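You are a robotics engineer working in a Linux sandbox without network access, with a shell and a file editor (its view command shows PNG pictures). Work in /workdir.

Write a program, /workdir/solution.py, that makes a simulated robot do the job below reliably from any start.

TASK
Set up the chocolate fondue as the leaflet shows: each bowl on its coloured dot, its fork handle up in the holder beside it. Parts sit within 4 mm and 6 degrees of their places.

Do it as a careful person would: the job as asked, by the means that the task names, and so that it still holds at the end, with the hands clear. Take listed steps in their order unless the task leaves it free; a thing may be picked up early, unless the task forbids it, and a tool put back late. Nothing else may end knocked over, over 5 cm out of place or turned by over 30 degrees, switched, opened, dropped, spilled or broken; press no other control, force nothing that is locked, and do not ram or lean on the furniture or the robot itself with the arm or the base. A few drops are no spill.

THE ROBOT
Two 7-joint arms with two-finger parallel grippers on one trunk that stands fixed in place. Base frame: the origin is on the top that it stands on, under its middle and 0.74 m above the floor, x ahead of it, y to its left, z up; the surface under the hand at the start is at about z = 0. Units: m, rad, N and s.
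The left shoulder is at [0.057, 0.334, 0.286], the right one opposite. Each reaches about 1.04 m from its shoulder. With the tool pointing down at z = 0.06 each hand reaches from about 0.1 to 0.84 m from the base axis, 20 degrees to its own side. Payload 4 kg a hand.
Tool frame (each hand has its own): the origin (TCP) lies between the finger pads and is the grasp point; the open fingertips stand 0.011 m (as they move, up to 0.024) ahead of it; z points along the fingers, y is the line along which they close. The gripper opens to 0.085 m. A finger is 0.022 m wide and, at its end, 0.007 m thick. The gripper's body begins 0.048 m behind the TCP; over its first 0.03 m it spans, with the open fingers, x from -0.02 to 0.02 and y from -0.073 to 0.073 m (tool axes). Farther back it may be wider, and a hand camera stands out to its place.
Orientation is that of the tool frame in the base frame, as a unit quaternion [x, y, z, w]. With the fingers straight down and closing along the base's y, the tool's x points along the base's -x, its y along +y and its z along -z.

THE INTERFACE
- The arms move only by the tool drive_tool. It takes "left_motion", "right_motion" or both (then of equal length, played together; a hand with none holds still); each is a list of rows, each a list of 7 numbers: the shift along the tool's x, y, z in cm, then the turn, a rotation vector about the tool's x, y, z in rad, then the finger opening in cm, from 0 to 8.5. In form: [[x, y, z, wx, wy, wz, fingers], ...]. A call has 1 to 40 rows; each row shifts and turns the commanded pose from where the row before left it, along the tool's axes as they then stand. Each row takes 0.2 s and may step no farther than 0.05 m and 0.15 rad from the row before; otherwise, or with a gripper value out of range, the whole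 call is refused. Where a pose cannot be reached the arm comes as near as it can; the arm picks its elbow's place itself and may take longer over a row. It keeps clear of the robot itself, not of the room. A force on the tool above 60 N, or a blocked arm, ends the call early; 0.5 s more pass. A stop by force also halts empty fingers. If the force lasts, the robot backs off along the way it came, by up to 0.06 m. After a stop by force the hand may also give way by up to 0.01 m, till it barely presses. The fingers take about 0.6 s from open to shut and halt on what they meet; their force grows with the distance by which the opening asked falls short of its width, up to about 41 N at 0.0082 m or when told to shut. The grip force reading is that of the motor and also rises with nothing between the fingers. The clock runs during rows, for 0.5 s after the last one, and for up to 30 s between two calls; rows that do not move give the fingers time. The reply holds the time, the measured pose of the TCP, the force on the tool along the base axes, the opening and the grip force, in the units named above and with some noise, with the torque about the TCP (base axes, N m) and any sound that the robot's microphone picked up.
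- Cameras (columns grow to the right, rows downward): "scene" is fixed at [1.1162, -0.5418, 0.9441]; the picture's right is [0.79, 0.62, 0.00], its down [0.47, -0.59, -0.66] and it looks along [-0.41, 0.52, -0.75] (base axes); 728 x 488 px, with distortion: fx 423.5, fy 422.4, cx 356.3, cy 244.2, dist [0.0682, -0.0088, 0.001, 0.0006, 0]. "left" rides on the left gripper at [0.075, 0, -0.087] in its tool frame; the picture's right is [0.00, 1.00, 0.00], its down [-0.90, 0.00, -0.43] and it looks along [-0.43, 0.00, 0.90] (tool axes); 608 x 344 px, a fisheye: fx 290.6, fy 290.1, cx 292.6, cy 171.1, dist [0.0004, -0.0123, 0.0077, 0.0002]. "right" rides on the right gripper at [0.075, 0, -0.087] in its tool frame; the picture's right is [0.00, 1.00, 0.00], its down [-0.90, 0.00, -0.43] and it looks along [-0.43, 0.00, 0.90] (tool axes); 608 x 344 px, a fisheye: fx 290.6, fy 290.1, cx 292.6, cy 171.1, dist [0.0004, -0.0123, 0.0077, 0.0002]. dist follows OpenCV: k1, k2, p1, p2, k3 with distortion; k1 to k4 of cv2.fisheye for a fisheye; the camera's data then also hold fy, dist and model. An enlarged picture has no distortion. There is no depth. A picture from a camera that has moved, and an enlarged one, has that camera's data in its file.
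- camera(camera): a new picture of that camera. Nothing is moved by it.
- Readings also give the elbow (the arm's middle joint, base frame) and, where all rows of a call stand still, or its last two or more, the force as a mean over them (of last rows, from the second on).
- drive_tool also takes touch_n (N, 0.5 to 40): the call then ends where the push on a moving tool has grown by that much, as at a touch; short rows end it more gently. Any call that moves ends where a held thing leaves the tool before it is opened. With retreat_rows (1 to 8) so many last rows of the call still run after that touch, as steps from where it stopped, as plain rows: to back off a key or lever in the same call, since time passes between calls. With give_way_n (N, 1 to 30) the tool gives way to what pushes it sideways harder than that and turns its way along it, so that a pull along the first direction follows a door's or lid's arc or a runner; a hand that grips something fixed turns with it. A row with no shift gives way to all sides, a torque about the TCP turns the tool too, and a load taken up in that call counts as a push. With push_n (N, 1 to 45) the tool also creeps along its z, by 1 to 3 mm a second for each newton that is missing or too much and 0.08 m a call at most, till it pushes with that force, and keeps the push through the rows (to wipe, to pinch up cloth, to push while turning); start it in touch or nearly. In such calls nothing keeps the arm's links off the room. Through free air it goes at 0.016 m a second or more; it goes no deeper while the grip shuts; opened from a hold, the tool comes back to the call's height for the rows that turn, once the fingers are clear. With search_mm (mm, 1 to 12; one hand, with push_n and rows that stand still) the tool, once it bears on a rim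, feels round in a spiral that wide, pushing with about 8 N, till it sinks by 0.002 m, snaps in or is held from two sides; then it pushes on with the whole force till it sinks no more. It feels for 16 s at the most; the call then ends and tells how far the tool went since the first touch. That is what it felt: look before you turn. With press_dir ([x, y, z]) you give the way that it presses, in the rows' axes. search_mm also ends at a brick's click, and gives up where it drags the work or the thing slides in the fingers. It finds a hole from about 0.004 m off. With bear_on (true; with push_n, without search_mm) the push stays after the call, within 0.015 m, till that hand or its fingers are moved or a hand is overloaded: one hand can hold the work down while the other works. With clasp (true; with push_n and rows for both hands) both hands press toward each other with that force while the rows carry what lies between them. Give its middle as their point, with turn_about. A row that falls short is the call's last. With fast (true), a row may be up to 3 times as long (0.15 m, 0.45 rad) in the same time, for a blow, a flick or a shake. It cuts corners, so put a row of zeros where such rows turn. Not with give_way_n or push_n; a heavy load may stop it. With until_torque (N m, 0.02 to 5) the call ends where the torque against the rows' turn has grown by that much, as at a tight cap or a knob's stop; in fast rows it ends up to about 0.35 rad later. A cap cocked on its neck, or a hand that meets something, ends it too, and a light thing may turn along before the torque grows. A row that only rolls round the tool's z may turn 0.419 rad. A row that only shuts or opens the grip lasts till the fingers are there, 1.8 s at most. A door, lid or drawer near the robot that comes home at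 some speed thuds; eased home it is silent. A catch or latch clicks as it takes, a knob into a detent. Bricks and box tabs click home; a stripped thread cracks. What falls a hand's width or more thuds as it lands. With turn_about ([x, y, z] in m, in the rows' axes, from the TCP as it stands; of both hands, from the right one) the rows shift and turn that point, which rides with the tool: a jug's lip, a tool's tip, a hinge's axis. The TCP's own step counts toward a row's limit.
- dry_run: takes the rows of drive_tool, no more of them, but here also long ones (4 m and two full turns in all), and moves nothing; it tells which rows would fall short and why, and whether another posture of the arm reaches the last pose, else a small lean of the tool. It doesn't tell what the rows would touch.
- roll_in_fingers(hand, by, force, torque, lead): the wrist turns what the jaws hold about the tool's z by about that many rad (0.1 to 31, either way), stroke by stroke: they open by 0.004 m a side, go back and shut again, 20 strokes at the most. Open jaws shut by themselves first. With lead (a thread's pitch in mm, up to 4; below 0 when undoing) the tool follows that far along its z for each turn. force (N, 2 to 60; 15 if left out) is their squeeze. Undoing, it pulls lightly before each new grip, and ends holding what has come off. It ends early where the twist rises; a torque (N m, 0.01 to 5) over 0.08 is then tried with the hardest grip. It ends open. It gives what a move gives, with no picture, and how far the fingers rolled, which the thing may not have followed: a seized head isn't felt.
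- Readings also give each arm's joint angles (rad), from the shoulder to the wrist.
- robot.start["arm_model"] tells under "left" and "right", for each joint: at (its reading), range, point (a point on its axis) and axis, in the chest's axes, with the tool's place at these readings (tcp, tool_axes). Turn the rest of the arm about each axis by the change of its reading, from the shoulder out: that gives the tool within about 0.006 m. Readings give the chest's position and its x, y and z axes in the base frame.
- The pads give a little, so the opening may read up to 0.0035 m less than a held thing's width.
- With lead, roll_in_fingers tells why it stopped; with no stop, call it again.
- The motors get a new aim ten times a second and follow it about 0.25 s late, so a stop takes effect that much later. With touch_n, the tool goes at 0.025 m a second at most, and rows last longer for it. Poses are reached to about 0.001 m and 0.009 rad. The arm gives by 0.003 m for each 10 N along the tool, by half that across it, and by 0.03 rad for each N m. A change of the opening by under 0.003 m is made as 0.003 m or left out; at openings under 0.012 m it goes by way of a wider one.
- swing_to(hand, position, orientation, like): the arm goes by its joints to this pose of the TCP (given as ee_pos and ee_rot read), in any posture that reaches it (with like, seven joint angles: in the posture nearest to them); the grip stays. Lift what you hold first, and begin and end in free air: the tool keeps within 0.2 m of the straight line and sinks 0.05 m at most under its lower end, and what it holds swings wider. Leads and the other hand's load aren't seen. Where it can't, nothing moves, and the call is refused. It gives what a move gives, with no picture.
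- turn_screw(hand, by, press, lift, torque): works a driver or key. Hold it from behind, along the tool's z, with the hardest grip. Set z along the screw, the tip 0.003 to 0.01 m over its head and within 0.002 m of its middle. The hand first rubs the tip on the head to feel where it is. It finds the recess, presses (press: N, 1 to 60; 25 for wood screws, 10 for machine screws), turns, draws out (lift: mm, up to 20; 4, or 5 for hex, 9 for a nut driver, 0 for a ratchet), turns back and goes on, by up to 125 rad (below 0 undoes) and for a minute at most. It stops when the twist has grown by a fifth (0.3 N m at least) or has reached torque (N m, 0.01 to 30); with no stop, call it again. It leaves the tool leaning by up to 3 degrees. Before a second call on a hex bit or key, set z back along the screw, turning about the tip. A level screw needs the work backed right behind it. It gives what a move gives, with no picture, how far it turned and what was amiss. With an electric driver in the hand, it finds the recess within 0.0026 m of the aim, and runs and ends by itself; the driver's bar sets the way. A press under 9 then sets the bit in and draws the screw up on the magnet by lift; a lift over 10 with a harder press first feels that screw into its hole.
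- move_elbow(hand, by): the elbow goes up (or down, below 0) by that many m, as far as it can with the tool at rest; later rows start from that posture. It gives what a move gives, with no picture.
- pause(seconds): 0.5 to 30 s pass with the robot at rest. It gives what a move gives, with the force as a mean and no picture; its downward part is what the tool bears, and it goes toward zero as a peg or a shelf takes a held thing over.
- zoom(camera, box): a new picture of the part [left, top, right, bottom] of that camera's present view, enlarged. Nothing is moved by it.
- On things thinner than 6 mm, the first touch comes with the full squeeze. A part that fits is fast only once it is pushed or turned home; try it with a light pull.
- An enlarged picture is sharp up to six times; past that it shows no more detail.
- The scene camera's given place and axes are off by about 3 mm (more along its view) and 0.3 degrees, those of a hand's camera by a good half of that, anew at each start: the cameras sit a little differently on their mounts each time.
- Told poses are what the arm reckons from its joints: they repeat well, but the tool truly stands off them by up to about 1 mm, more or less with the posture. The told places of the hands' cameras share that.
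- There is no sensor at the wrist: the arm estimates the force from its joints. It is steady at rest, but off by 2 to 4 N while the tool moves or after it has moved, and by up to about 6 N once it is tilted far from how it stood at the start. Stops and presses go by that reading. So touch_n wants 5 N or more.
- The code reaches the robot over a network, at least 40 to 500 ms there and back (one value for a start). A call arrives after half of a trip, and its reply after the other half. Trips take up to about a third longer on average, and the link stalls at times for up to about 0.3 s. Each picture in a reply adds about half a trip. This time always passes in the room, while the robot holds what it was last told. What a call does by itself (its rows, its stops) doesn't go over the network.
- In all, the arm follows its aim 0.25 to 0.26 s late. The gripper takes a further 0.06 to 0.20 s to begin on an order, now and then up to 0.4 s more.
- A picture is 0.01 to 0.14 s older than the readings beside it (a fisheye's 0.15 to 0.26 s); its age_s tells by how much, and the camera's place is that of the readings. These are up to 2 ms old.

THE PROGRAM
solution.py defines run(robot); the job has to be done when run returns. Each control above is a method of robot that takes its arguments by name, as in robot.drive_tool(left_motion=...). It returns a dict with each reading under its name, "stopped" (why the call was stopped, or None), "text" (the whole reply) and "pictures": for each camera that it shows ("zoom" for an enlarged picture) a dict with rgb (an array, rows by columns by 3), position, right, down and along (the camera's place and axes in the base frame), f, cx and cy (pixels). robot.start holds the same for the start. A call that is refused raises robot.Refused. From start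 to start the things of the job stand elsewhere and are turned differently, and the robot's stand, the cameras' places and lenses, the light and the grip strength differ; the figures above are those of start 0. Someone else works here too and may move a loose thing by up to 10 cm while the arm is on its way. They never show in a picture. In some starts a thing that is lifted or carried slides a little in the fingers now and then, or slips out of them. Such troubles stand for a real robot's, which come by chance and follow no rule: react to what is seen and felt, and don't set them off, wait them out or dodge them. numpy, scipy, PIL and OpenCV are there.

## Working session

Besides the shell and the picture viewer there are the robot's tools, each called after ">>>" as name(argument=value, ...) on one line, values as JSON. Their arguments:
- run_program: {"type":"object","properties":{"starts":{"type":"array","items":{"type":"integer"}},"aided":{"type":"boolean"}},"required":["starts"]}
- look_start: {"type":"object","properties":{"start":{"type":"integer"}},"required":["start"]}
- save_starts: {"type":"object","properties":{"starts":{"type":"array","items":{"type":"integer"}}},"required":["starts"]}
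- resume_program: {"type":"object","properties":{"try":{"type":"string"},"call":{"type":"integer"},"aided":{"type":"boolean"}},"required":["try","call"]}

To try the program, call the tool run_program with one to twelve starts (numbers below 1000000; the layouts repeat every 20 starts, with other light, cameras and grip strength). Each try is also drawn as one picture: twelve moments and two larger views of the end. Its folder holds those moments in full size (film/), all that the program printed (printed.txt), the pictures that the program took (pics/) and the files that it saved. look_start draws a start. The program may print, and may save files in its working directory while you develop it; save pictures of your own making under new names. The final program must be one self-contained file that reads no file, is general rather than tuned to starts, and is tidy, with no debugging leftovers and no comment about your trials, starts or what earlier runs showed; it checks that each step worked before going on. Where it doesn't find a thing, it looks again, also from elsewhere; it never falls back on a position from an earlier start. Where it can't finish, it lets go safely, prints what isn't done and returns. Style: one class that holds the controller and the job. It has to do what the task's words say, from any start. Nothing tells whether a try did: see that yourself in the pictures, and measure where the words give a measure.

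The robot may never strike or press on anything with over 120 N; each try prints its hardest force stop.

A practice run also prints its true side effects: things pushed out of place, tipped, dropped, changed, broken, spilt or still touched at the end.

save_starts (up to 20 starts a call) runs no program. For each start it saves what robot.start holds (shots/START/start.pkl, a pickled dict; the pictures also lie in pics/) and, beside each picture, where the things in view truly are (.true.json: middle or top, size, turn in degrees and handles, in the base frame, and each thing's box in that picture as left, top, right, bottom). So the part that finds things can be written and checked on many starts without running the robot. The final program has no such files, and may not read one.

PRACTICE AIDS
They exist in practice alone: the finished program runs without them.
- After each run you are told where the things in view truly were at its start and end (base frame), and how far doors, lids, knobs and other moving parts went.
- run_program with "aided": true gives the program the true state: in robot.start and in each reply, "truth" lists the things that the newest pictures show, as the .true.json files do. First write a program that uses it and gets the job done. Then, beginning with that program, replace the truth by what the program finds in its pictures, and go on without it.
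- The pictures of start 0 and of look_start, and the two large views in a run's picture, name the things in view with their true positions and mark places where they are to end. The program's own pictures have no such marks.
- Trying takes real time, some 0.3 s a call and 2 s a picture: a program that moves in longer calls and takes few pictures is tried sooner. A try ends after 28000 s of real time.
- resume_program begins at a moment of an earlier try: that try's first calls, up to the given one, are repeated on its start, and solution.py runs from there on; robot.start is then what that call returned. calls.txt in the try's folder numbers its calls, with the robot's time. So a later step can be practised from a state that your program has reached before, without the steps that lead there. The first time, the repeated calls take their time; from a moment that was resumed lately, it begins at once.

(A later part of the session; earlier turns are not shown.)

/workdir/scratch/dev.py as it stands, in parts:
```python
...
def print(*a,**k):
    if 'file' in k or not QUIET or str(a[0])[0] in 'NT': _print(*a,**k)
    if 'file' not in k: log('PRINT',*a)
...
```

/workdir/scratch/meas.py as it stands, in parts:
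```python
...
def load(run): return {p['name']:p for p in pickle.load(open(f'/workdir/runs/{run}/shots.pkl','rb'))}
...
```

```bash
cd /workdir && cmp solution.py scratch/solution_035.py && echo same; ls runs | tail -30; cat scratch/nr.py; cat scratch/t.py; cat scratch/rep.py; cat scratch/dev.py; cat scratch/sub.py
```

```text
same
032_start0
032_start14
032_start19
032_start23
032_start4
032_start9
033_start1
033_start11
033_start12
033_start17
033_start28
033_start6
034_start1
034_start10
034_start12
034_start13
034_start17
034_start2
034_start28
034_start5
035_start400
035_start401
035_start402
035_start404
035_start405
035_start406
035_start407
035_start409
035_start412
035_start414
from rep import *
import re
from vt import draw, sheet
def noroom(run,n):
    out=[]; last={}; seen=set()
    for l in open(f'/workdir/runs/{run}/log.txt'):
        m=re.search(r' m(\d+) ',l)
        if m: mi=int(m[1])
        if m and last.get('want'): out.append((last.pop('want'),mi)); 
        m=re.search(r'no room to grip the (.*)',l)
        if m and m[1] not in seen: seen.add(m[1]); last['want']=m[1]
    return [(run,n,a,b) for a,b in out]
def get(c):
    run,n,name,mi=c; k,M,D=state(run,n,mi); v=dict(D['views'][D['meas'][mi-1]['views'][0]]); v['rgb']=cv2.imdecode(v['rgb'],1); v['maps']={}; v['free']=hand_mask(v,v['width'],v['mount'])
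    P=k.pose[name]; u=np.clip(pixels(v,apply(invert(v['pose']),middle_of(LEG,P)[None]))[0],[101,101],[505,242])
    return dict(c=c,pose=k.pose,im=draw(v,[(LEG,P)],False,2,(u[0]-100,u[1]-100,u[0]+100,u[1]+100))[:399,:399])
if __name__=='__main__':
    cs=sum([noroom(f'034_start{n}',n) for n in (12,28,10,13,5)],[]); G=[get(c) for c in cs]
    pickle.dump(G,open('nr.pkl','wb')); sheet([g['im'] for g in G],'a.png',4)
    for g in G: print(g['c'],'leaflet' in g['pose'],np.round(g['pose'][g['c'][2]][:3,2:].T,3).tolist())
from rep import *
G=pickle.load(open('nr.pkl','rb'))
def mk(g):
    run,n,name,mi=g['c']; k=Kin(n,False); k.hands=''; k.pose=dict(g['pose']); k.true=dict(k.pose); b=k.pose['board']; k.row=b@about(2,np.pi*(b[:3,0]@b[:3,3]<0)); k.keep_out=[(TABLE,np.eye(4)),(TABLE_ENDS,k.row)]
    return k,name
if __name__=='__main__':
  np.set_printoptions(linewidth=200,suppress=True)
  for i in (1,3,5,6):
    k,name=mk(G[i]); part=PARTS[name]; print(G[i]['c'],'board z',round(k.pose['board'][2,3],4),{n:np.round(p[:3,3]*1000).tolist() for n,p in k.pose.items() if 'leg' in n})
    h='right'; k.park(OTHER[h])
    moves,cost=k.picking_costs(h,name,k.pose[name]); print(np.round(cost.min(0)[4:],1))
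    picks=moves[:,:,2]; ok=(abs(picks[...,2,1])<.55)&(picks[...,2,2]<-.55)
    g=np.where(ok,k.clearance(h,moves,part['opening'],name).min(-1),-1); print('gap',np.round(g.max(0)[4:]*1000,1))
    t=g.argmax(0); s=np.arange(len(t)); print('hov',np.round(k.clearance(h,moves[t,s,0],FULL_OPENING)[4:]*1000)); print('awk',np.round(k.awkwardness(h,moves[t,s]).max(-1)[4:],1))
import sys; sys.path.insert(0,'/workdir/scratch')
from kin import *
def state(run,n,m):
    D=pickle.load(open(f'/workdir/runs/{run}/dev.pkl','rb')); M=D['meas'][m]; v=D['views'][M['views'][-1]]
    k=Kin(n,True); k.hands=''; k.pose=dict(M['pose']); k.true=dict(k.pose); b=k.pose['board']; k.row=b@about(2,np.pi*(b[:3,0]@b[:3,3]<0)); k.keep_out=[(TABLE,np.eye(4)),(TABLE_ENDS,k.row)]
    for h in HANDS:
        k.tool[h]=v['tool'][h]; P=postures(k.arm[h],k.tool[h])
        if len(P): k.angles[h]=P[0]
        else: print('no posture',h)
    return k,M,D
if __name__=='__main__':
    k,M,D=state('033_start12',12,2349)
    k.held['left']='red bowl'; k.width['left']=.053; k.grasp['red bowl']=invert(k.tool['left'])@M['result']['pose']; k.withdraw('right')
    print(np.round(M['result']['pose'],3))
    path=along(2,np.arange(0,.08,.005))@k.tool['left']; print(np.round(k.way_gaps('left',path)*1000,1), np.round(k.clearance('left',path)*1000,1))
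    print({n:np.round(p[:3,3]*1000) for n,p in k.pose.items()})
    k,M,D=state('033_start12',12,2103)
    print(np.round(invert(k.row)@k.pose['leg 3'],3))
    for h in HANDS:
        k.park(OTHER[h]); part=PARTS['leg 3']
        moves,cost=k.picking_costs(h,'leg 3',k.pose['leg 3']); print(np.round(cost.min(0),1))
        picks=moves[:,:,2]; ok=(abs(picks[...,2,1])<.55)&(picks[...,2,2]<-.55)
        g=np.where(ok,k.clearance(h,picks,part['opening'],'leg 3'),-1); print(np.round(g.max(0)*1000,1))
import pickle, time, traceback, copy
STOP_AFTER=None; ONLY=None; DROPS=[]; RND=[None]
LOG=open('log.txt','w'); VIEWS=[]; MEAS=[]; TRUTH={}; NOW=[0]; CALLS=[0]; T0=time.time()
def log(*a): print('%6.1f #%d'%(NOW[0],CALLS[0]),*a,file=LOG,flush=True)
def r_(x,n=1): return np.round(np.asarray(x,float),n).tolist()
class Spy:
    def __init__(s,r): s.r=r; s.start=r.start; s.Refused=r.Refused
    def __getattr__(s,k):
        def f(**kw):
            CALLS[0]+=1
            try: rep=getattr(s.r,k)(**kw)
            except s.r.Refused as e: log('REFUSED',k,str(e)[:200]); CALLS[0]-=0; raise
            NOW[0]=rep.get('time_s',NOW[0])
            if rep.get('truth'): TRUTH['last']=rep['truth']
            if rep.get('stopped'): log('   stopped:',rep['stopped'][:110])
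            for l in rep['text'].split('\n'):
                if any(w in l for w in ('sound','heard','thud','short','microphone')): log('   TEXT',l[:200])
            s.last=rep; return rep
        return f
def truth_err(name,pose):
    key={'board':'fondue board','tealight':'tealight','ring':'pot ring','pot':'fondue pot'}.get(name) or ('black leg' if 'leg' in name else name.replace(' bowl',' dip bowl').replace(' fork',' fondue fork'))
    sh=SHAPES[name]; c=apply(pose,((sh['low']+sh['high'])/2)[None])[0]
    ts=[t for t in TRUTH.get('last',[]) if key in t['name']]
    if not ts: return ''
    t=min(ts,key=lambda t:length(np.array(t['centre'])-c)); return 'err%s tilt %s'%(r_((c-t['centre'])*1000),t['tilt'])
def wrapm(name,after=None,before=None):
    f=getattr(Fondue,name)
    def g(self,*a,**k):
        if before: before(self,*a,**k)
        t=time.process_time(); r=f(self,*a,**k)
        if after: after(self,r,time.process_time()-t,*a,**k)
        return r
    setattr(Fondue,name,g)
def _pic(self,v,dt,hand,*a,**k):
    v['id']=len(VIEWS); d={k:x for k,x in v.items() if k not in('maps','free')}; d.update(width=self.width[hand],mount=self.mount[hand],tool=dict(self.tool),truth=TRUTH.get('last'),call=CALLS[0]); VIEWS.append(d)
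wrapm('picture',_pic)
def _meas(self,r,dt,name,views,guess,spread,pivot=None):
    d=invert(guess)@r['pose']; MEAS.append(dict(name=name,views=[v['id'] for v in views],guess=guess,spread=spread,pivot=pivot,result=r,pose=dict(self.pose)))
    log('  m%d'%(len(MEAS)-1),name,[v['id'] for v in views],'e%.2f p%.2f s%.2f'%(r['edge'],r['paint'],r['shown']),'d',r_((r['pose'][:3,3]-guess[:3,3])*1000),r_(np.degrees(turn_of(r['pose']@invert(guess)))),truth_err(name,r['pose']))
wrapm('measure',_meas)
wrapm('spot',lambda self,r,dt,name,*a,**k: log(' spot',name,r,'%.1fs'%dt,r and r_(self.pose[name][:3,3]*1000)))
wrapm('calibrate',lambda self,r,dt,h: log('calib',h,r_((invert(self.told_mount[h])@self.mount[h])[:3,3]*1000,2),r_(np.degrees(turn_of(invert(self.told_mount[h])@self.mount[h])),2),r_(self.pose['board'][:3,3]*1000),r_(np.degrees(turn_of(self.pose['board'])),2)))
def _drive(self,r,dt,h,path,**k):
    e=path[-1]@invert(self.tool[h]); log('   drive',h[0],len(path),k or '',r_(self.tool[h][:3,3]*1000,0),'err',r_((self.tool[h][:3,3]-path[-1][:3,3])*1000),'%.3f'%length(turn_of(e)),'w%.1f'%(self.width[h]*1000),'F',self.robot.last[h+'_contact_force'],r_(self.angles[h]) if len(path)>14 and not k else '')
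wrapm('drive',_drive)
wrapm('swing_through',lambda self,r,dt,h,st: log('   swing',h[0],len(st),r_(self.tool[h][:3,3]*1000,0),r_(self.angles[h]),'off %.2f'%abs(self.angles[h]-st[-1]).max()))
wrapm('raise_elbow',lambda self,r,dt,h: log('   elbow',h,r_(self.angles[h],2)))
wrapm('plan_pick',lambda self,r,dt,h,n,room,most: log(' plan',h,n,room,most,'%.1fs'%dt,r and r[:2]))
for _n in ('install','find','put','check','take','set_down','stand_fork','right_fork','review','step_aside'): wrapm(_n,None,(lambda _n: lambda self,*a: log(_n.upper(),*[x for x in a if isinstance(x,str)]))(_n))
wrapm('is_placed',lambda self,r,dt,n: self.misfit(n)[0]<.02 and log(' placed',n,r,'%.1fmm %.1fdeg'%(self.misfit(n)[0]*1000,np.degrees(self.misfit(n)[1])),true_fit(n,self)))
def true_fit(name,job):
    key={'tealight':'tealight','ring':'pot ring','pot':'fondue pot'}.get(name) or ('black leg' if 'leg' in name else name.replace(' bowl',' dip bowl').replace(' fork',' fondue fork'))
    c=apply(job.place_of(name)[0],np.array([[0,0,SHAPES[name]['high'][2]/2]]))[0]
    ts=[t for t in TRUTH.get('last',[]) if key in t['name']]
    if not ts: return ''
    t=min(ts,key=lambda t:length(np.array(t['centre'])-c)); return 'TRUE %.1fmm %sdeg'%(1000*length(t['centre']-c),t['tilt'])
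_go=Fondue.go
def _drop_go(self,hand,way):
    name=self.held[hand]
    if name not in DROPS: return _go(self,hand,way)
    DROPS.remove(name)
    if RND[0] is None: RND[0]=np.random.default_rng(int(self.robot.start['pictures']['scene']['rgb'].sum()))
    rnd=RND[0]; w=np.array([len(s)*(4 if is_swing(s) else 1) for s in way],float); k=rnd.choice(len(way),p=w/w.sum()); st=way[k]; i=rnd.integers(len(st))+1
    if LATE and name not in FORKS: k=len(way)-1; st=way[k]; i=rnd.integers(int(len(st)*.55),len(st))+1
    _go(self,hand,way[:k]); wide=min(self.width[hand]+.012,.085)
    if is_swing(st): self.swing_through(hand,st[:i]); rows=[[0,0,0,0,0,0,100*wide]]
    else:
        path=st[:i]; steps=invert(np.concatenate([self.tool[hand][None],path[:-1]]))@path
        rows=np.c_[100*steps[:,:3,3],turn_of(steps),np.full(len(path),100*self.opening[hand])]; rows[-2:,6]=100*wide
        if LATE and 'leg' in name and len(rows)>4: a=rnd.uniform(0,6.3); rows[-5:-3,3:6]=[.09*np.cos(a),.09*np.sin(a),0]
        rows=rows.tolist()
    self.note(self.robot.drive_tool(**{hand+'_motion':rows+[[0,0,0,0,0,0,100*wide]]*2})); self.opening[hand]=wide
    self.pose[name],self.held[hand]=self.held_pose(hand),None; self.missed.add(name)
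    self.robot.pause(seconds=2); rep=self.robot.camera(camera='scene')
    key={'tealight':'tealight','ring':'pot ring','pot':'fondue pot'}.get(name) or ('black leg' if 'leg' in name else name.replace(' bowl',' dip bowl').replace(' fork',' fondue fork'))
    log('DROP',name,'from',r_(middle_of(SHAPES[name],self.pose[name])*1000,0),'to',[(r_(np.array(t['centre'])*1000,0),t['tilt']) for t in rep.get('truth',[]) if key in t['name']])
    raise RuntimeError(f"the {name} was dropped")
Fondue.go=_drop_go
QUIET=False; LATE=False
_print=print
def print(*a,**k):
    if 'file' in k or not QUIET or str(a[0])[0] in 'NT': _print(*a,**k)
    if 'file' not in k: log('PRINT',*a)
def run(robot):
    job=Fondue(Spy(robot))
    try:
        if STOP_AFTER=='ready': job.get_ready()
        else:
            if ONLY:
                for n in list(PARTS):
                    if not any(o in n for o in ONLY): PARTS[n]['needs']=['never']
            job.work()
    except Exception: print(traceback.format_exc()[-900:])
    finally:
        for v in VIEWS: v['rgb']=cv2.imencode('.png',v['rgb'])[1]
        pickle.dump(dict(views=VIEWS,meas=MEAS,pose=job.pose),open('dev.pkl','wb')); log('real',time.time()-T0,'cpu',time.process_time())
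def sub(f,*prs):
    f='/workdir/src/'+f+'.py' if '/' not in f else f
    s=open(f).read()
    for a,b in zip(prs[::2],prs[1::2]):
        assert s.count(a)==1,(s.count(a),a)
        s=s.replace(a,b)
    open(f,'w').write(s)
def between(f,a,b,new):
    f='/workdir/src/'+f+'.py'; s=open(f).read(); i=s.index(a); j=s.index(b,i+1) if b else len(s); open(f,'w').write(s[:i]+new+s[j:])
```

```bash
cd /workdir && cat src/a_shapes.py | sed -n 1,255p
```

```text
"""Set up the chocolate fondue in the leaflet's order: tealight, legs, ring, pot, bowls, forks.

Every thing is found by fitting its outline to the edges in a picture. The hand cameras are
calibrated on the board first. Each part is looked at before it is gripped, measured again in the
fingers above its place, lowered by touch, and checked after it is let go.
Poses are 4 x 4 matrices; lengths are in metres, except in the shape tables, which use millimetres.
"""
import itertools

import cv2
import numpy as np
from scipy.spatial import cKDTree
from scipy.spatial.transform import Rotation

MM = 0.001
HANDS = ("left", "right")
SIDE = {"left": 1.0, "right": -1.0}
OTHER = {"left": "right", "right": "left"}


# ---------------------------------------------------------------- rigid motions

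def rigid(shift=(0, 0, 0), turn=(0, 0, 0)):
    """Pose(s) from a shift and a rotation vector."""
    shift, turn = np.broadcast_arrays(np.asarray(shift, float), np.asarray(turn, float))
    pose = np.zeros(shift.shape[:-1] + (4, 4))
    axes = Rotation.from_rotvec(turn.reshape(-1, 3).copy()).as_matrix()
    pose[..., :3, :3] = axes.reshape(shift.shape + (3,))
    pose[..., :3, 3] = shift
    pose[..., 3, 3] = 1
    return pose


def axes_pose(origin, axes):
    """The pose with this origin and these x, y and z axes."""
    return rigid(origin, Rotation.from_matrix(np.transpose(axes)).as_rotvec())


def about(axis, angle):
    """Turn(s) about axis 0, 1 or 2."""
    return rigid(turn=np.multiply.outer(angle, np.eye(3)[axis]))


def along(axis, length):
    """Shift(s) along axis 0, 1 or 2."""
    return rigid(np.multiply.outer(length, np.eye(3)[axis]))


def invert(pose):
    back = np.zeros_like(pose)
    back[..., :3, :3] = np.swapaxes(pose[..., :3, :3], -1, -2)
    back[..., :3, 3] = -np.einsum("...ji,...j->...i", pose[..., :3, :3], pose[..., :3, 3])
    back[..., 3, 3] = 1
    return back


def apply(pose, points):
    return points @ np.swapaxes(pose[..., :3, :3], -1, -2) + pose[..., None, :3, 3]


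def turn_of(pose):
    vectors = Rotation.from_matrix(pose[..., :3, :3].reshape(-1, 3, 3)).as_rotvec()
    return vectors.reshape(pose.shape[:-2] + (3,))


def squared(pose):
    """A pose rid of the rounding errors that would otherwise grow with each refit."""
    return rigid(pose[..., :3, 3], turn_of(pose))


def length(vectors):
    return np.sqrt((vectors * vectors).sum(-1))


def heading(direction):
    """A direction laid flat, with length 1."""
    flat = direction * [1, 1, 0]
    return flat / (length(flat)[..., None] + 1e-12)


def apart(a, b):
    """Distance and angle between poses."""
    return length(a[..., :3, 3] - b[..., :3, 3]), length(turn_of(invert(a) @ b))


def refined(path):
    """A path of poses with each step cut in three."""
    steps = invert(path[:-1]) @ path[1:]
    third = rigid(steps[:, :3, 3] / 3, turn_of(steps) / 3)
    between = np.stack([path[:-1], path[:-1] @ third, path[:-1] @ third @ third], 1)
    return np.concatenate([between.reshape(-1, 4, 4), path[-1:]])


def wrap(angle):
    return (angle + np.pi) % (2 * np.pi) - np.pi


def pointing(origin, direction):
    """A pose at an origin with its z along a direction."""
    return rigid(origin, lean_of(direction, 1.0))


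def lean_of(direction, sign=-1.0):
    """The shortest turn from the vertical (down or up, by the sign) to a direction."""
    side = np.cross([0, 0, sign], direction)
    return side / (length(side) + 1e-12) * np.arctan2(length(side), sign * direction[2])


def cheapest(costs, most):
    """The flat indices of the lowest costs that aren't endless."""
    return np.argsort(costs, None)[:min(most, np.isfinite(costs).sum())]


def full_turn(count):
    return np.arange(count) * 2 * np.pi / count


DOWN = about(1, np.pi)


# ---------------------------------------------------------------- shapes
# A shape has its z along its axis and its origin in the middle of its foot. It consists of
#   edges:  rows of point, direction and the normals of the two faces that meet there,
#   walls:  rows of x, y, z, radius and side, for the outline of round walls,
#   spots:  rows of colour, points and weight: where a colour shows (or, below 0, does not),
#   tubes:  x, y, inner and outer radius, lower and upper z; and boxes: middle and half sizes.

def circle(r, z, count, x=0.0, y=0.0):
    angles = full_turn(count) + 0.05
    return np.stack([x + r * np.cos(angles), y + r * np.sin(angles), np.full(count, float(z))], 1)


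def rim(r, z, count, x=0.0, y=0.0, face=1, wall=1):
    """A round edge between a face (1 up, -1 down, 0 hidden) and a wall (1 outer, -1 inner, 0 hidden)."""
    out = circle(1, 0, count)
    return np.hstack([circle(r, z, count, x, y) * MM, np.cross([0, 0, 1], out),
                      np.tile([0, 0, face], (count, 1)), wall * out])


def border(half_x, half_y, z, count, x=0.0, y=0.0):
    """The four upper edges of a box."""
    rows = []
    for out, side in ((np.array([1, 0, 0]), np.array([0, 1, 0])), (np.array([0, 1, 0]), np.array([1, 0, 0]))):
        for sign in (-1, 1):
            for share in np.linspace(-0.88, 0.88, count):
                point = (sign * out + share * side) * [half_x, half_y, 0] + [x, y, z]
                rows.append([*point * MM, *side, 0, 0, 1, 0, 0, 0])
    return np.array(rows)


def wall(r, low, high, count, x=0.0, y=0.0):
    return np.array([[x * MM, y * MM, z * MM, r * MM, side]
                     for z in np.linspace(low, high, count) for side in (-1, 1)])


def rod(low, high, count, x=0.0, y=0.0):
    return np.array([[x, y, z] for z in np.linspace(low, high, count)])


def make_solid(tubes=(), boxes=()):
    tubes, boxes = (np.array(rows, float).reshape(-1, 6) * MM for rows in (tubes, boxes))
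    x, y, _, r, low, high = tubes.T
    corners = np.vstack([boxes[:, :3] - boxes[:, 3:], boxes[:, :3] + boxes[:, 3:],
                         np.stack([x - r, y - r, low], 1), np.stack([x + r, y + r, high], 1)])
    return dict(tubes=tubes, boxes=boxes, low=corners.min(0), high=corners.max(0))


def make_shape(edges, spots, walls=(), tubes=(), boxes=(), middle=0.0, round_=False):
    return dict(make_solid(tubes, boxes), edges=np.vstack(edges), walls=np.vstack([np.zeros((0, 5)), *walls]),
                spots=[(colour, np.array(points) * MM, weight) for colour, points, weight in spots],
                middle=middle * MM, round=round_)


BOARD_TOP = 18
DOTS = {"green": (-40, -112), "red": (40, -112), "yellow": (-40, 112), "blue": (40, 112)}
HOLDERS = {colour: (76 * np.sign(x), 70 * np.sign(y)) for colour, (x, y) in DOTS.items()}
SOCKETS = [(55.4 * np.cos(a), 55.4 * np.sin(a)) for a in full_turn(3) + np.pi]
LEG_CUPS = [(77.5, y) for y in (12, 59, 106)]

BOARD = make_shape(
    edges=[rim(23, 24, 24), rim(20.2, 22.5, 16, wall=0), border(94.75, 149.75, 15.5, 8)]
    + [rim(r, z, 20, *at, wall=0) for at in DOTS.values() for r, z in ((12, 18), (26, 23))]
    + [rim(r, z, 14, *at, wall=0) for at in SOCKETS for r, z in ((9.5, 34), (6.4, 32.5))]
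    + [rim(r, z, 14, *at, wall=0) for at in HOLDERS.values() for r, z in ((8, 63), (4.9, 61.4))],
    walls=[wall(7.9, 28, 56, 4, *at) for at in HOLDERS.values()],
    spots=[(colour, circle(6, 18, 3, *at), 0.25) for colour, at in DOTS.items()],
    tubes=[(0, 0, 19.5, 23, 0, 24)] + [(*at, 22.5, 26, 0, 23) for at in DOTS.values()]
    + [(*at, 6.4, 9.5, 0, 34) for at in SOCKETS] + [(*at, 5, 8, 0, 63) for at in HOLDERS.values()],
    boxes=[(0, 0, 9, 95, 150, 9)], middle=18)


def tray_shape(edges, tubes=(), boxes=()):
    rims = [(s * 110, 0, 7, 2.5, 135, 8) for s in (-1, 1)] + [(0, s * 132.5, 7, 112.5, 2.5, 8) for s in (-1, 1)]
    floor = [(x, y, 5) for x in (-95, -30, 30, 95) for y in (-120, -40, 40, 120)]
    around = [(x, y, 0) for x in (-130, 130) for y in (-100, 0, 100)]
    return make_shape(edges=[border(112.5, 135, 12, 12), border(108.5, 131, 14, 12), *edges], tubes=tubes,
                      spots=[("wood", floor, 1), ("wood", around, -0.5)],
                      boxes=[(0, 0, 0, 112.5, 135, 5), *rims, *boxes], middle=13)


POT_TRAY = tray_shape([rim(10, 25, 10, *at) for at in LEG_CUPS], tubes=[(*at, 6.8, 10, 0, 25) for at in LEG_CUPS])
FORK_TRAY = tray_shape([border(3.75, 56, z, 10, x, -65)[:20] for x, z in ((-28.5, 21), (55.7, 17))],
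                       boxes=[(x, -65, 12, 3.75, 56, 12) for x in (-28.5, 55.7)])

# The leaflet is its printed face, with its z out of the paper; it leans back from its lower edge.
LEAFLET = make_shape(
    edges=[border(152.5, 210, 0, 16), border(35.5, 54.5, 0, 5, 105.5, 101)],
    spots=[("brown", [(78, 100, 0), (105, 65, 0), (105, 135, 0), (-67, -150, 0), (-55, -70, 0), (-55, -30, 0)], 1),
           ("brown", [(20, 150, 0), (105, -170, 0), (105, 0, 0), (105, 185, 0), (-130, 100, 0)], -1)],
    boxes=[(0, 0, -3, 155, 215, 5)])
LEAFLET_REST = about(1, np.radians(60.5)) @ along(0, -0.1525)

TEALIGHT = make_shape(
    edges=[rim(18.1, 14.1, 40, wall=0), rim(19.2, 14.1, 40), rim(19, 0, 16, face=-1)],
    spots=[("pink", circle(13, 14, 8), 1), ("pink", circle(26, 14, 8), -0.7)],
    tubes=[(0, 0, 0, 19, 0, 15)], middle=10, round_=True)

LEG = make_shape(
    edges=[rim(6, 74.8, 20), rim(4, 85.6, 14), rim(6, 1, 24, face=-1)],
    walls=[wall(6, 4, 73, 24), wall(4, 78, 85, 4)],
    spots=[("black", rod(25, 68, 7), 1), ("black", rod(82, 86, 2), -0.2),
           ("black", np.vstack([circle(16, z, 4) for z in (40, 60)]), -0.6)],
    tubes=[(0, 0, 0, 6, 0, 75), (0, 0, 0, 4, 75, 87)], middle=50, round_=True)
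LEG_REVERSED = along(2, 75 * MM) @ about(1, np.pi)
LEG_PIN = dict(spots=[("any", rod(79, 83, 2) * MM, -0.15)])  # bare steel, which tells a lying leg's ends apart

RING = make_shape(
    edges=[rim(48.5, 9, 48), rim(42.5, 9, 48, wall=0), rim(48.5, 0, 36, face=0), rim(42.5, 0, 36, face=0, wall=-1)]
    + [rim(7.85, 9, 18, *at) for at in SOCKETS] + [rim(4.85, 8, 10, *at, wall=0) for at in SOCKETS],
    spots=[("black", circle(45.3, 7, 12), 0.7), ("black", circle(33, 7, 6), -0.7),
           ("black", np.vstack([circle(5.5, 7, 3, *at) for at in SOCKETS]), 0.3)],
    tubes=[(0, 0, 42.3, 48.3, 0, 9)] + [(*at, 4.6, 7.7, 0, 9) for at in SOCKETS], middle=7)

POT = make_shape(
    edges=[rim(46.85, 60.4, 56), rim(42.8, 60.4, 56, wall=0), rim(46.9, 28.4, 32, face=-1)],
    walls=[wall(46.9, 32, 57, 5)],
    spots=[("cream", circle(45, 61, 10), 0.6), ("cream", circle(36, 52, 6), 0.4)],
    tubes=[(0, 0, 43, 47, 28, 61), (0, 0, 0, 41, 0, 30)], middle=50, round_=True)


def bowl_shape(colour):
    return make_shape(
        edges=[rim(27.8, 34.4, 48), rim(24.8, 34.4, 48, wall=0), rim(26.9, 11.9, 28, face=-1)],
        walls=[wall(27.6, 18, 32, 4)],
        spots=[(colour, circle(26, 34, 10), 1), (colour, circle(40, 30, 8), -0.5)],
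        tubes=[(0, 0, 0, 28, 0, 35)], middle=28, round_=True)


def fork_shape(colour):
    return make_shape(
        edges=[rim(4, 97.6, 20, face=-1), rim(4.4, 170.4, 20)],
        walls=[wall(6, 104, 166, 16), wall(1.7, 33, 93, 18)],
        spots=[(colour, rod(100, 167, 8), 1), (colour, np.vstack([rod(84, 90, 2), rod(178, 184, 2)]), -0.5),
               (colour, np.vstack([circle(15, z, 4) for z in (115, 150)]), -0.4)],
        tubes=[(0, 0, 0, 6, 96, 171), (0, 0, 0, 1.8, 30, 96), (0, 0, 0, 3.7, 0, 31)], middle=130, round_=True)
```

```bash
cd /workdir/scratch && cat kin.py | head -80; python3 - <<'E'
import pickle,numpy as np
G=pickle.load(open('nr.pkl','rb'))
for i,g in enumerate(G): print(i,g['c'],'leaflet' in g['pose'],np.round(g['pose'][g['c'][2]][:3,2:].T,3).tolist(), np.round(g['pose']['board'][:3,3],3))
E
```

```text
"""kinematic dry harness: python3 kin.py START [v]"""
import sys,json,pickle,time
exec(''.join(open(f'/workdir/src/{n}.py').read() for n in ['a_shapes','b_vision','c_body','d_parts','e_job']))
def layout(n):
    T=json.load(open(f'/workdir/shots/{n}/pics/000_scene.true.json'))['things']; P={}; k=0
    for t in T:
        nm=t['name']; c=np.array(t['centre']); yaw=np.radians(t['yaw']-90); z=t['foot_top_z'][0]
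        if 'board' in nm: P['board']=rigid([*c[:2],0],[0,0,yaw])
        elif 'leg' in nm: k+=1; P[f'leg {k}']=rigid([*c[:2],z]); ly=yaw
        elif 'tealight' in nm: P['tealight']=rigid([*c[:2],z])
        elif 'ring' in nm: P['ring']=rigid([*c[:2],z],[0,0,yaw])@along(0,0.0073)
        elif 'fondue pot' in nm: P['pot']=rigid([*c[:2],z])
        elif 'bowl' in nm: P[nm.split()[0]+' bowl']=rigid([*c[:2],z])
        elif 'fondue fork' in nm: P[nm.split()[0]+' fork']=rigid(c,[0,0,yaw])@about(1,np.pi/2)@along(2,-0.0855); fy=yaw
    P['pot tray']=rigid([*np.mean([P[f'leg {i}'][:2,3] for i in (1,2,3)],0),0],[0,0,ly])@rigid([-.0775,-.059,0])
    P['fork tray']=rigid([*np.mean([P[f][:2,3] for f in FORKS],0),0],[0,0,fy])@rigid([.088,.066,0])
    lf=[t for t in T if 'set leaflet' in t['name']]; rnd=np.random.default_rng(n+100*int(os.environ.get("SEED",0)))
    if lf and not os.environ.get("SEED"): F=rigid([*lf[0]['centre'][:2],0],[0,0,np.radians(lf[0]['yaw']-90)])
    else:
        b=P['board']; F=b@about(2,np.pi*(b[:3,0]@b[:3,3]<0))@rigid([rnd.uniform(-.28,-.235),rnd.uniform(-.1,.1) if n<20 else rnd.uniform(-.03,.03),0],[0,0,rnd.uniform(-.17,.17)])
    P['leaflet']=F@along(0,.0965)@LEAFLET_REST
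    return P
import os; TIPS=int(os.environ.get("TIPS",0))
class R:
    class Refused(Exception): pass
class Kin(Fondue):
    def __init__(s,n,verbose=False):
        r=R(); r.start=pickle.load(open(f'/workdir/shots/{n}/start.pkl','rb')); super().__init__(r); s.true=layout(n); s.rows=0; s.v=verbose; s.notes=[]; s.carried={}
        for h in HANDS: s.tool[h]=forward(s.arm[h],s.angles[h][None])[0][0]
    def log(s,*a):
        if s.v: print(*a)
    def drive(s,hand,path,**o):
        name=s.held[hand]; stop=None; t0=s.tool[hand]
        if name and o.get('touch_n'):
            E=path[-1]@s.grasp[name]; B=PARTS[name]['balls']; floor=s.place_of(name)[0][2,3] if length(E[:2,3]-s.place_of(name)[0][:2,3])<.01 else E[2,3]-(apply(E,B[:,:3])[:,2]-B[:,3]).min()
            low=(path@s.grasp[name])[:,2,3]<floor
            if low.any(): i=np.argmax(low); path=path[:i+1].copy(); path[-1,2,3]+=floor-(path[-1]@s.grasp[name])[2,3]; stop='touch'
        tr=follow(s.arm[hand],s.angles[hand],path,0.0); s.rows+=len(path)+3
        if tr is None: s.notes.append(f'CANNOT FOLLOW {hand} {name} {np.round(path[-1][:3,3],3)} {np.round(s.angles[hand],2)}'); tr=[s.angles[hand]]
        s.angles[hand]=tr[-1]; s.tool[hand]=path[-1]
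        s.width[hand]=s.opening[hand] if not name else PARTS[name]['width']
        if s.gripping and s.opening[hand]==PARTS[s.gripping]['squeeze']: s.width[hand]=PARTS[s.gripping]['width']
        st=apart(np.concatenate([t0[None],path[:-1]]),path)
        if st[0].max()>.05 or st[1].max()>.15: s.notes.append(f'STEP {st[0].max():.3f} {st[1].max():.3f}')
        if name and len(path)==1 and path[0][2,3]<t0[2,3]-.001: s.tool[hand]=t0
        if name: s.true[name]=s.held_pose(hand); s.carried[name]=max(s.carried.get(name,0),(path@s.grasp[name])[:,2,3].max())
        if len(path)>8: s.log('   drive',hand,len(path),np.round(path[-1][:3,3],3),np.round(tr[-1],1))
        return stop
    def swing_through(s,hand,steps):
        arm=s.arm[hand]; name=s.held[hand]; tr=trace(arm,s.angles[hand],[steps]); P=forward(arm,tr)[0]
        if slack(arm,steps).min()<0.05: s.notes.append('SWING LIMIT')
        s.rows+=5*(len(steps)*.85+abs(np.diff(tr,axis=0)).max(1).sum()/.36); s.angles[hand]=steps[-1]; s.tool[hand]=P[-1]; s.swings+=1
        if name: s.true[name]=s.held_pose(hand); s.carried[name]=max(s.carried.get(name,0),(P@s.grasp[name])[:,2,3].max())
        s.log('   swing',hand,len(steps),np.round(P[::7,:3,3],2).tolist(),np.round(tr[-1],1))
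    gripping=None; swings=0
    def take(s,name):
        s.gripping=name; s.log('PICK',name)
        try: return super().take(name)
        finally: s.gripping=None
    def raise_elbow(s,hand):
        if abs(s.angles[hand][2])<=.5: return
        arm=s.arm[hand]; q=s.angles[hand].copy()
        for _ in range(150):
            tool,pts,ax=(p[0] for p in forward(arm,q[None])); J=np.c_[np.cross(ax,tool[:3,3]-pts),.3*ax]; n=np.linalg.svd(J.T)[2][-1]
            dz=sum(n[j]*np.cross(ax[j],pts[3]-pts[j])[2] for j in range(3))
            if abs(dz)<.01: break
            t=follow(arm,q+.02*np.sign(dz)*n,s.tool[hand][None])
            if t is None: break
            q=t[-1]
        s.angles[hand]=q; s.rows+=10; s.log('   elbow',hand,np.round(q,1))
    def picture(s,hand,point=None,radius=None): return dict(hand=hand,pose=s.tool[hand]@s.mount[hand])
    def measure(s,name,views,guess,spread,pivot=None): return dict(pose=s.true[name],edge=.9,paint=.9,shown=.9,score=1.3,sides=2)
    def spot(s,name,views,point,astray=True):
        if abs(middle_of(SHAPES[name],s.true[name])-point)[:2].max()>.22: return False
        if name=='board': s.move_board(s.true[name])
        s.pose[name]=s.true[name]; s.missed.discard(name); return True
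    def route(s,hand,goal,room=ROOM,most_strain=1.0):
        r=super().route(hand,goal,room,most_strain)
        if r is not None and room==ROOM and most_strain>1: s.notes.append(f'strained {hand} {s.held[hand]} {s.gripping}')
        if r is not None and room<ROOM: s.notes.append(f'tight {hand} {s.held[hand]} {s.gripping}')
0 ('034_start12', 12, 'leg 1', 186) True [[-0.999, 0.033, -0.024], [0.473, 0.202, 0.005]] [ 0.573  0.023 -0.   ]
1 ('034_start12', 12, 'leg 2', 749) True [[-0.803, 0.596, -0.005], [0.43, -0.094, 0.006]] [ 0.573  0.023 -0.   ]
2 ('034_start28', 28, 'leg 1', 147) True [[-0.709, 0.705, 0.011], [0.326, -0.064, 0.002]] [0.46  0.038 0.   ]
3 ('034_start28', 28, 'leg 2', 591) True [[-0.713, 0.702, -0.003], [0.326, -0.065, 0.005]] [0.46  0.038 0.   ]
4 ('034_start10', 10, 'leg 3', 1446) True [[-1.0, -0.022, 0.014], [0.458, -0.162, 0.003]] [ 0.47  -0.011  0.   ]
5 ('034_start13', 13, 'leg 3', 359) True [[0.948, -0.317, 0.006], [0.632, 0.032, 0.024]] [ 0.637  0.    -0.   ]
6 ('034_start5', 5, 'leg 2', 300) True [[-0.878, 0.478, -0.005], [0.529, -0.095, 0.023]] [ 0.469 -0.002  0.   ]
```

```bash
cd /workdir && for n in 12 10 13 5 28; do echo == $n; grep -E "DROP|PRINT" runs/034_start$n/log.txt | cut -c1-190 | uniq -f2 -c; done; grep -n "def is_seen" -A6 src/b_vision.py; grep -n "^def fit(" -A45 src/b_vision.py; grep -n "^def scan" -A32 src/b_vision.py
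```

```text
== 12
      1   46.9 #19 PRINT getting ready: the board is not where it was
      1  232.8 #92 DROP leg 1 from [523.0, 24.0, 168.0] to [([394.0, -68.0, 6.0], 90), ([640.0, -255.0, 49.0], 0), ([641.0, -208.0, 49.0], 0)]
      1  232.8 #92 PRINT leg 1: the leg 1 was dropped
      3  305.3 #108 PRINT leg 1: there is no room to grip the leg 1
      1  421.3 #136 PRINT leg 1: the fingers didn't close on the leg 1
      2  460.4 #148 PRINT leg 1: there is no room to grip the leg 1
      1  569.4 #174 DROP leg 2 from [612.0, -31.0, 121.0] to [([394.0, -68.0, 6.0], 90), ([620.0, -2.0, 24.0], 90), ([641.0, -208.0, 49.0], 0)]
      1  569.4 #174 PRINT leg 2: the leg 2 was dropped
      6  615.8 #180 PRINT leg 2: there is no room to grip the leg 2
      1  794.3 #222 DROP leg 3 from [599.0, 72.0, 119.0] to [([394.0, -68.0, 6.0], 90), ([620.0, -2.0, 24.0], 90), ([640.0, 67.0, 32.0], 105)]
      1  794.3 #222 PRINT leg 3: the leg 3 was dropped
      7 1149.2 #333 PRINT leg 2: there is no room to grip the leg 2
      1 1296.9 #364 PRINT Not done: leg 2, ring, pot, green bowl, red bowl, yellow bowl, blue bowl, green fork, red fork, yellow fork, blue fork
== 10
      1  140.0 #66 DROP leg 1 from [457.0, -87.0, 175.0] to [([443.0, -52.0, 24.0], 90), ([589.0, -258.0, 49.0], 0), ([587.0, -212.0, 49.0], 0)]
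      1  140.0 #66 PRINT leg 1: the leg 1 was dropped
      1  250.2 #110 DROP leg 2 from [498.0, -70.0, 109.0] to [([415.0, -11.0, 62.0], 0), ([589.0, -258.0, 49.0], 0), ([515.0, -83.0, 27.0], 96)]
      1  250.2 #110 PRINT leg 2: the leg 2 was dropped
      1  420.2 #191 PRINT leg 2: the leg 2 doesn't go into its place
      1  535.0 #235 DROP leg 3 from [492.0, 31.0, 118.0] to [([415.0, -11.0, 62.0], 0), ([526.0, 48.0, 59.0], 57), ([497.0, -60.0, 62.0], 0)]
      1  535.0 #235 PRINT leg 3: the leg 3 was dropped
      1  845.4 #290 PRINT leg 3: the leg 3 doesn't stay where it was seen
      2  952.2 #304 PRINT leg 3: there is no room to grip the leg 3
      1 1258.7 #358 PRINT leg 3: the leg 3 doesn't stay where it was seen
      1 1325.3 #370 PRINT leg 3: there is no room to grip the leg 3
      1 1536.9 #412 PRINT leg 3: the leg 3 doesn't stay where it was seen
      2 1942.9 #472 PRINT leg 3: there is no room to grip the leg 3
      1 2206.8 #521 PRINT leg 3: the leg 3 doesn't stay where it was seen
      2 2269.8 #535 PRINT leg 3: there is no room to grip the leg 3
      2 2787.4 #627 PRINT leg 3: the leg 3 doesn't stay where it was seen
      1 3040.0 #667 PRINT Not done: leg 3, ring, pot, green bowl, red bowl, yellow bowl, blue bowl, green fork, red fork, yellow fork, blue fork
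== 13
      1   48.4 #19 PRINT getting ready: the board is not where it was
      1  249.0 #99 DROP leg 1 from [611.0, -59.0, 156.0] to [([594.0, -52.0, 24.0], 90), ([720.0, -253.0, 49.0], 0), ([720.0, -206.0, 49.0], 0)]
      1  249.0 #99 PRINT leg 1: the leg 1 was dropped
      1  390.1 #143 DROP leg 2 from [668.0, -52.0, 125.0] to [([582.0, -1.0, 62.0], 0), ([720.0, -253.0, 49.0], 0), ([617.0, -83.0, 24.0], 90)]
      1  390.1 #143 PRINT leg 2: the leg 2 was dropped
      1  525.5 #182 PRINT leg 2: the right arm finds no free way
      1  573.5 #203 DROP leg 3 from [654.0, 48.0, 168.0] to [([582.0, -1.0, 62.0], 0), ([673.0, 19.0, 24.0], 90), ([666.0, -48.0, 62.0], 0)]
      1  573.5 #203 PRINT leg 3: the leg 3 was dropped
     13  620.0 #214 PRINT leg 3: there is no room to grip the leg 3
      1 1033.3 #375 PRINT Not done: leg 3, ring, pot, green bowl, red bowl, yellow bowl, blue bowl, green fork, red fork, yellow fork, blue fork
== 5
      1  172.9 #67 DROP leg 1 from [436.0, -24.0, 102.0] to [([413.0, -65.0, 24.0], 90), ([620.0, -264.0, 49.0], 0), ([623.0, -217.0, 49.0], 0)]
      1  172.9 #67 PRINT leg 1: the leg 1 was dropped
      1  240.3 #87 PRINT leg 1: the right arm finds no free way
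      1  372.0 #130 DROP leg 2 from [513.0, -75.0, 154.0] to [([414.0, 1.0, 62.0], 0), ([620.0, -264.0, 49.0], 0), ([491.0, -75.0, 24.0], 90)]
      1  372.0 #130 PRINT leg 2: the leg 2 was dropped
      6  406.9 #136 PRINT leg 2: there is no room to grip the leg 2
      1  633.0 #182 DROP leg 3 from [525.0, -20.0, 125.0] to [([414.0, 1.0, 62.0], 0), ([522.0, -12.0, 24.0], 90), ([491.0, -75.0, 24.0], 90)]
      1  633.0 #182 PRINT leg 3: the leg 3 was dropped
      3  788.5 #231 PRINT leg 2: there is no room to grip the leg 2
      1  991.1 #299 PRINT Not done: ring, pot, green bowl, red bowl, yellow bowl, blue bowl, green fork, red fork, yellow fork, blue fork
== 28
      1   43.9 #19 PRINT getting ready: the board is not where it was
      1  193.6 #82 DROP leg 1 from [380.0, -48.0, 157.0] to [([295.0, -34.0, 6.0], 90), ([341.0, -208.0, 49.0], 0), ([374.0, -174.0, 49.0], 0)]
      1  193.6 #82 PRINT leg 1: the leg 1 was dropped
      6  224.2 #88 PRINT leg 1: there is no room to grip the leg 1
      1  403.2 #125 DROP leg 2 from [454.0, -16.0, 125.0] to [([295.0, -34.0, 6.0], 90), ([341.0, -208.0, 49.0], 0), ([489.0, -44.0, 24.0], 90)]
      1  403.2 #125 PRINT leg 2: the leg 2 was dropped
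      1  465.8 #140 PRINT leg 2: the fingers didn't close on the leg 2
      5  495.4 #148 PRINT leg 2: there is no room to grip the leg 2
      1  642.5 #195 DROP leg 3 from [452.0, -46.0, 97.0] to [([294.0, -35.0, 6.0], 90), ([412.0, -46.0, 28.0], 98), ([489.0, -44.0, 24.0], 90)]
      1  642.5 #195 PRINT leg 3: the leg 3 was dropped
      7  816.2 #252 PRINT leg 1: there is no room to grip the leg 1
      7 1036.6 #312 PRINT leg 2: there is no room to grip the leg 2
      1 1217.7 #358 PRINT Not done: leg 1, leg 2, ring, pot, green bowl, red bowl, yellow bowl, blue bowl, green fork, red fork, yellow fork, blue fork
235:def is_seen(find):
236-    return find["edge"] > 0.55 and find["paint"] > 0.3 and find["shown"] > 0.3
237-
238-
239-def scan(shape, view, rest, turns, point, half=0.22):
240-    """Search around a point for a shape in a resting pose, turned any of some ways; likely poses, best first."""
241-    step = float(np.clip(0.06 * (shape["high"] - shape["low"])[:2].min(), 4 * MM, 10 * MM))
214:def fit(shape, views, guess, spread, pivot=None):
215-    """The pose near a guess that agrees best with the pictures: a coarse round, then a fine one about the best."""
216-    spread, guess = np.asarray(spread, float), squared(guess)
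217-    pivot = guess @ along(2, shape["middle"]) if pivot is None else squared(pivot)
218-    random, best = np.random.default_rng(0), np.zeros(6)
219-    for size in (spread, np.minimum(spread, [0.002] * 3 + [0.04] * 3)):
220-        reach = max(0.3 * size[:3].max(), 0.015 * size[3:].max(), 0.7 * MM)
221-        tries = 4000 if reach > 2 * MM else 600
222-        changes = random.normal(size=(tries, 6)) * size * np.where(np.arange(tries) < tries / 3, 0.35, 1)[:, None]
223-        changes = best + changes
224-        edge, paint, _ = rate(shape, views, moved(guess, pivot, changes), 0.6 * reach)
225-        starts = np.vstack([best, changes[np.argsort(-edge - 0.4 * paint)[:13]]])
226-        changes = np.vstack([best, settle(shape, views, guess, pivot, starts, spread, reach)])
227-        edge, paint, shown = rate(shape, views, moved(guess, pivot, changes))
228-        score = edge + 0.4 * paint - 0.003 * ((changes / np.maximum(spread, 1e-9)) ** 2).sum(1)
229-        top = 1 + np.argmax(score[1:])
230-        best = changes[top]
231-    return dict(pose=moved(guess, pivot, best), edge=edge[top], paint=paint[top], score=score[top],
232-                shown=shown[top].max(), sides=(shown[top] > 0.25).sum())
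233-
234-
235-def is_seen(find):
236-    return find["edge"] > 0.55 and find["paint"] > 0.3 and find["shown"] > 0.3
237-
238-
239-def scan(shape, view, rest, turns, point, half=0.22):
240-    """Search around a point for a shape in a resting pose, turned any of some ways; likely poses, best first."""
241-    step = float(np.clip(0.06 * (shape["high"] - shape["low"])[:2].min(), 4 * MM, 10 * MM))
242-    ticks = np.arange(-half, half + step / 2, step)
243-    grid = np.stack(np.meshgrid(point[0] + ticks, point[1] + ticks, [0.0]), -1).reshape(-1, 3)
244-    centre = middle_of(shape, rest)
245-    rest = rigid([-centre[0], -centre[1], 0]) @ rest
246-    grid = grid[cells(view, pixels(view, apply(invert(view["pose"]), grid + [0, 0, centre[2]])))[2]]
247-    pool, paints = [], []
248-    for turned in about(2, turns) @ rest:
249-        poses = np.tile(turned, (len(grid), 1, 1))
250-        poses[:, :3, 3] += grid
251-        paint = paint_score(shape, view, poses)
252-        keep = np.argsort(-paint)[:3000 // len(turns) + 40]
253-        pool.append(poses[keep[paint[keep] > 0.15]])
254-        paints.append(paint[keep[paint[keep] > 0.15]])
255-    pool, paints = np.concatenate(pool), np.concatenate(paints)
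256-    if not len(pool):
257-        return []
258-    pool = pool[np.argsort(-edge_score(shape, view, pool, 0.6 * step)[0] - 0.6 * paints)]
259-    starts = distinct(shape, pool[:600], 1.9 * step, 40)
239:def scan(shape, view, rest, turns, point, half=0.22):
240-    """Search around a point for a shape in a resting pose, turned any of some ways; likely poses, best first."""
241-    step = float(np.clip(0.06 * (shape["high"] - shape["low"])[:2].min(), 4 * MM, 10 * MM))
242-    ticks = np.arange(-half, half + step / 2, step)
243-    grid = np.stack(np.meshgrid(point[0] + ticks, point[1] + ticks, [0.0]), -1).reshape(-1, 3)
244-    centre = middle_of(shape, rest)
245-    rest = rigid([-centre[0], -centre[1], 0]) @ rest
246-    grid = grid[cells(view, pixels(view, apply(invert(view["pose"]), grid + [0, 0, centre[2]])))[2]]
247-    pool, paints = [], []
248-    for turned in about(2, turns) @ rest:
249-        poses = np.tile(turned, (len(grid), 1, 1))
250-        poses[:, :3, 3] += grid
251-        paint = paint_score(shape, view, poses)
252-        keep = np.argsort(-paint)[:3000 // len(turns) + 40]
253-        pool.append(poses[keep[paint[keep] > 0.15]])
254-        paints.append(paint[keep[paint[keep] > 0.15]])
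255-    pool, paints = np.concatenate(pool), np.concatenate(paints)
256-    if not len(pool):
257-        return []
258-    pool = pool[np.argsort(-edge_score(shape, view, pool, 0.6 * step)[0] - 0.6 * paints)]
259-    starts = distinct(shape, pool[:600], 1.9 * step, 40)
260-    pivots = rigid(middle_of(shape, starts))
261-    spread = np.array([0.01, 0.01, 0.002, 0.003, 0.003, 0.1])
262-    poses = moved(starts, pivots, settle(shape, [view], starts, pivots, np.zeros((len(starts), 6)), spread, step))
263-    edge, paint, _ = rate(shape, [view], poses)
264-    order = np.argsort(-edge - 0.4 * paint)
265-    order = order[(edge[order] > 0.3) & (paint[order] > 0.15)]
266-    return distinct(shape, poses[order], 0.02, 4, any_turn=True)
267-
268-
269-def distinct(shape, poses, gap, most, any_turn=False):
270-    """The first poses of a ranking that differ from all before them."""
271-    kept = []
```

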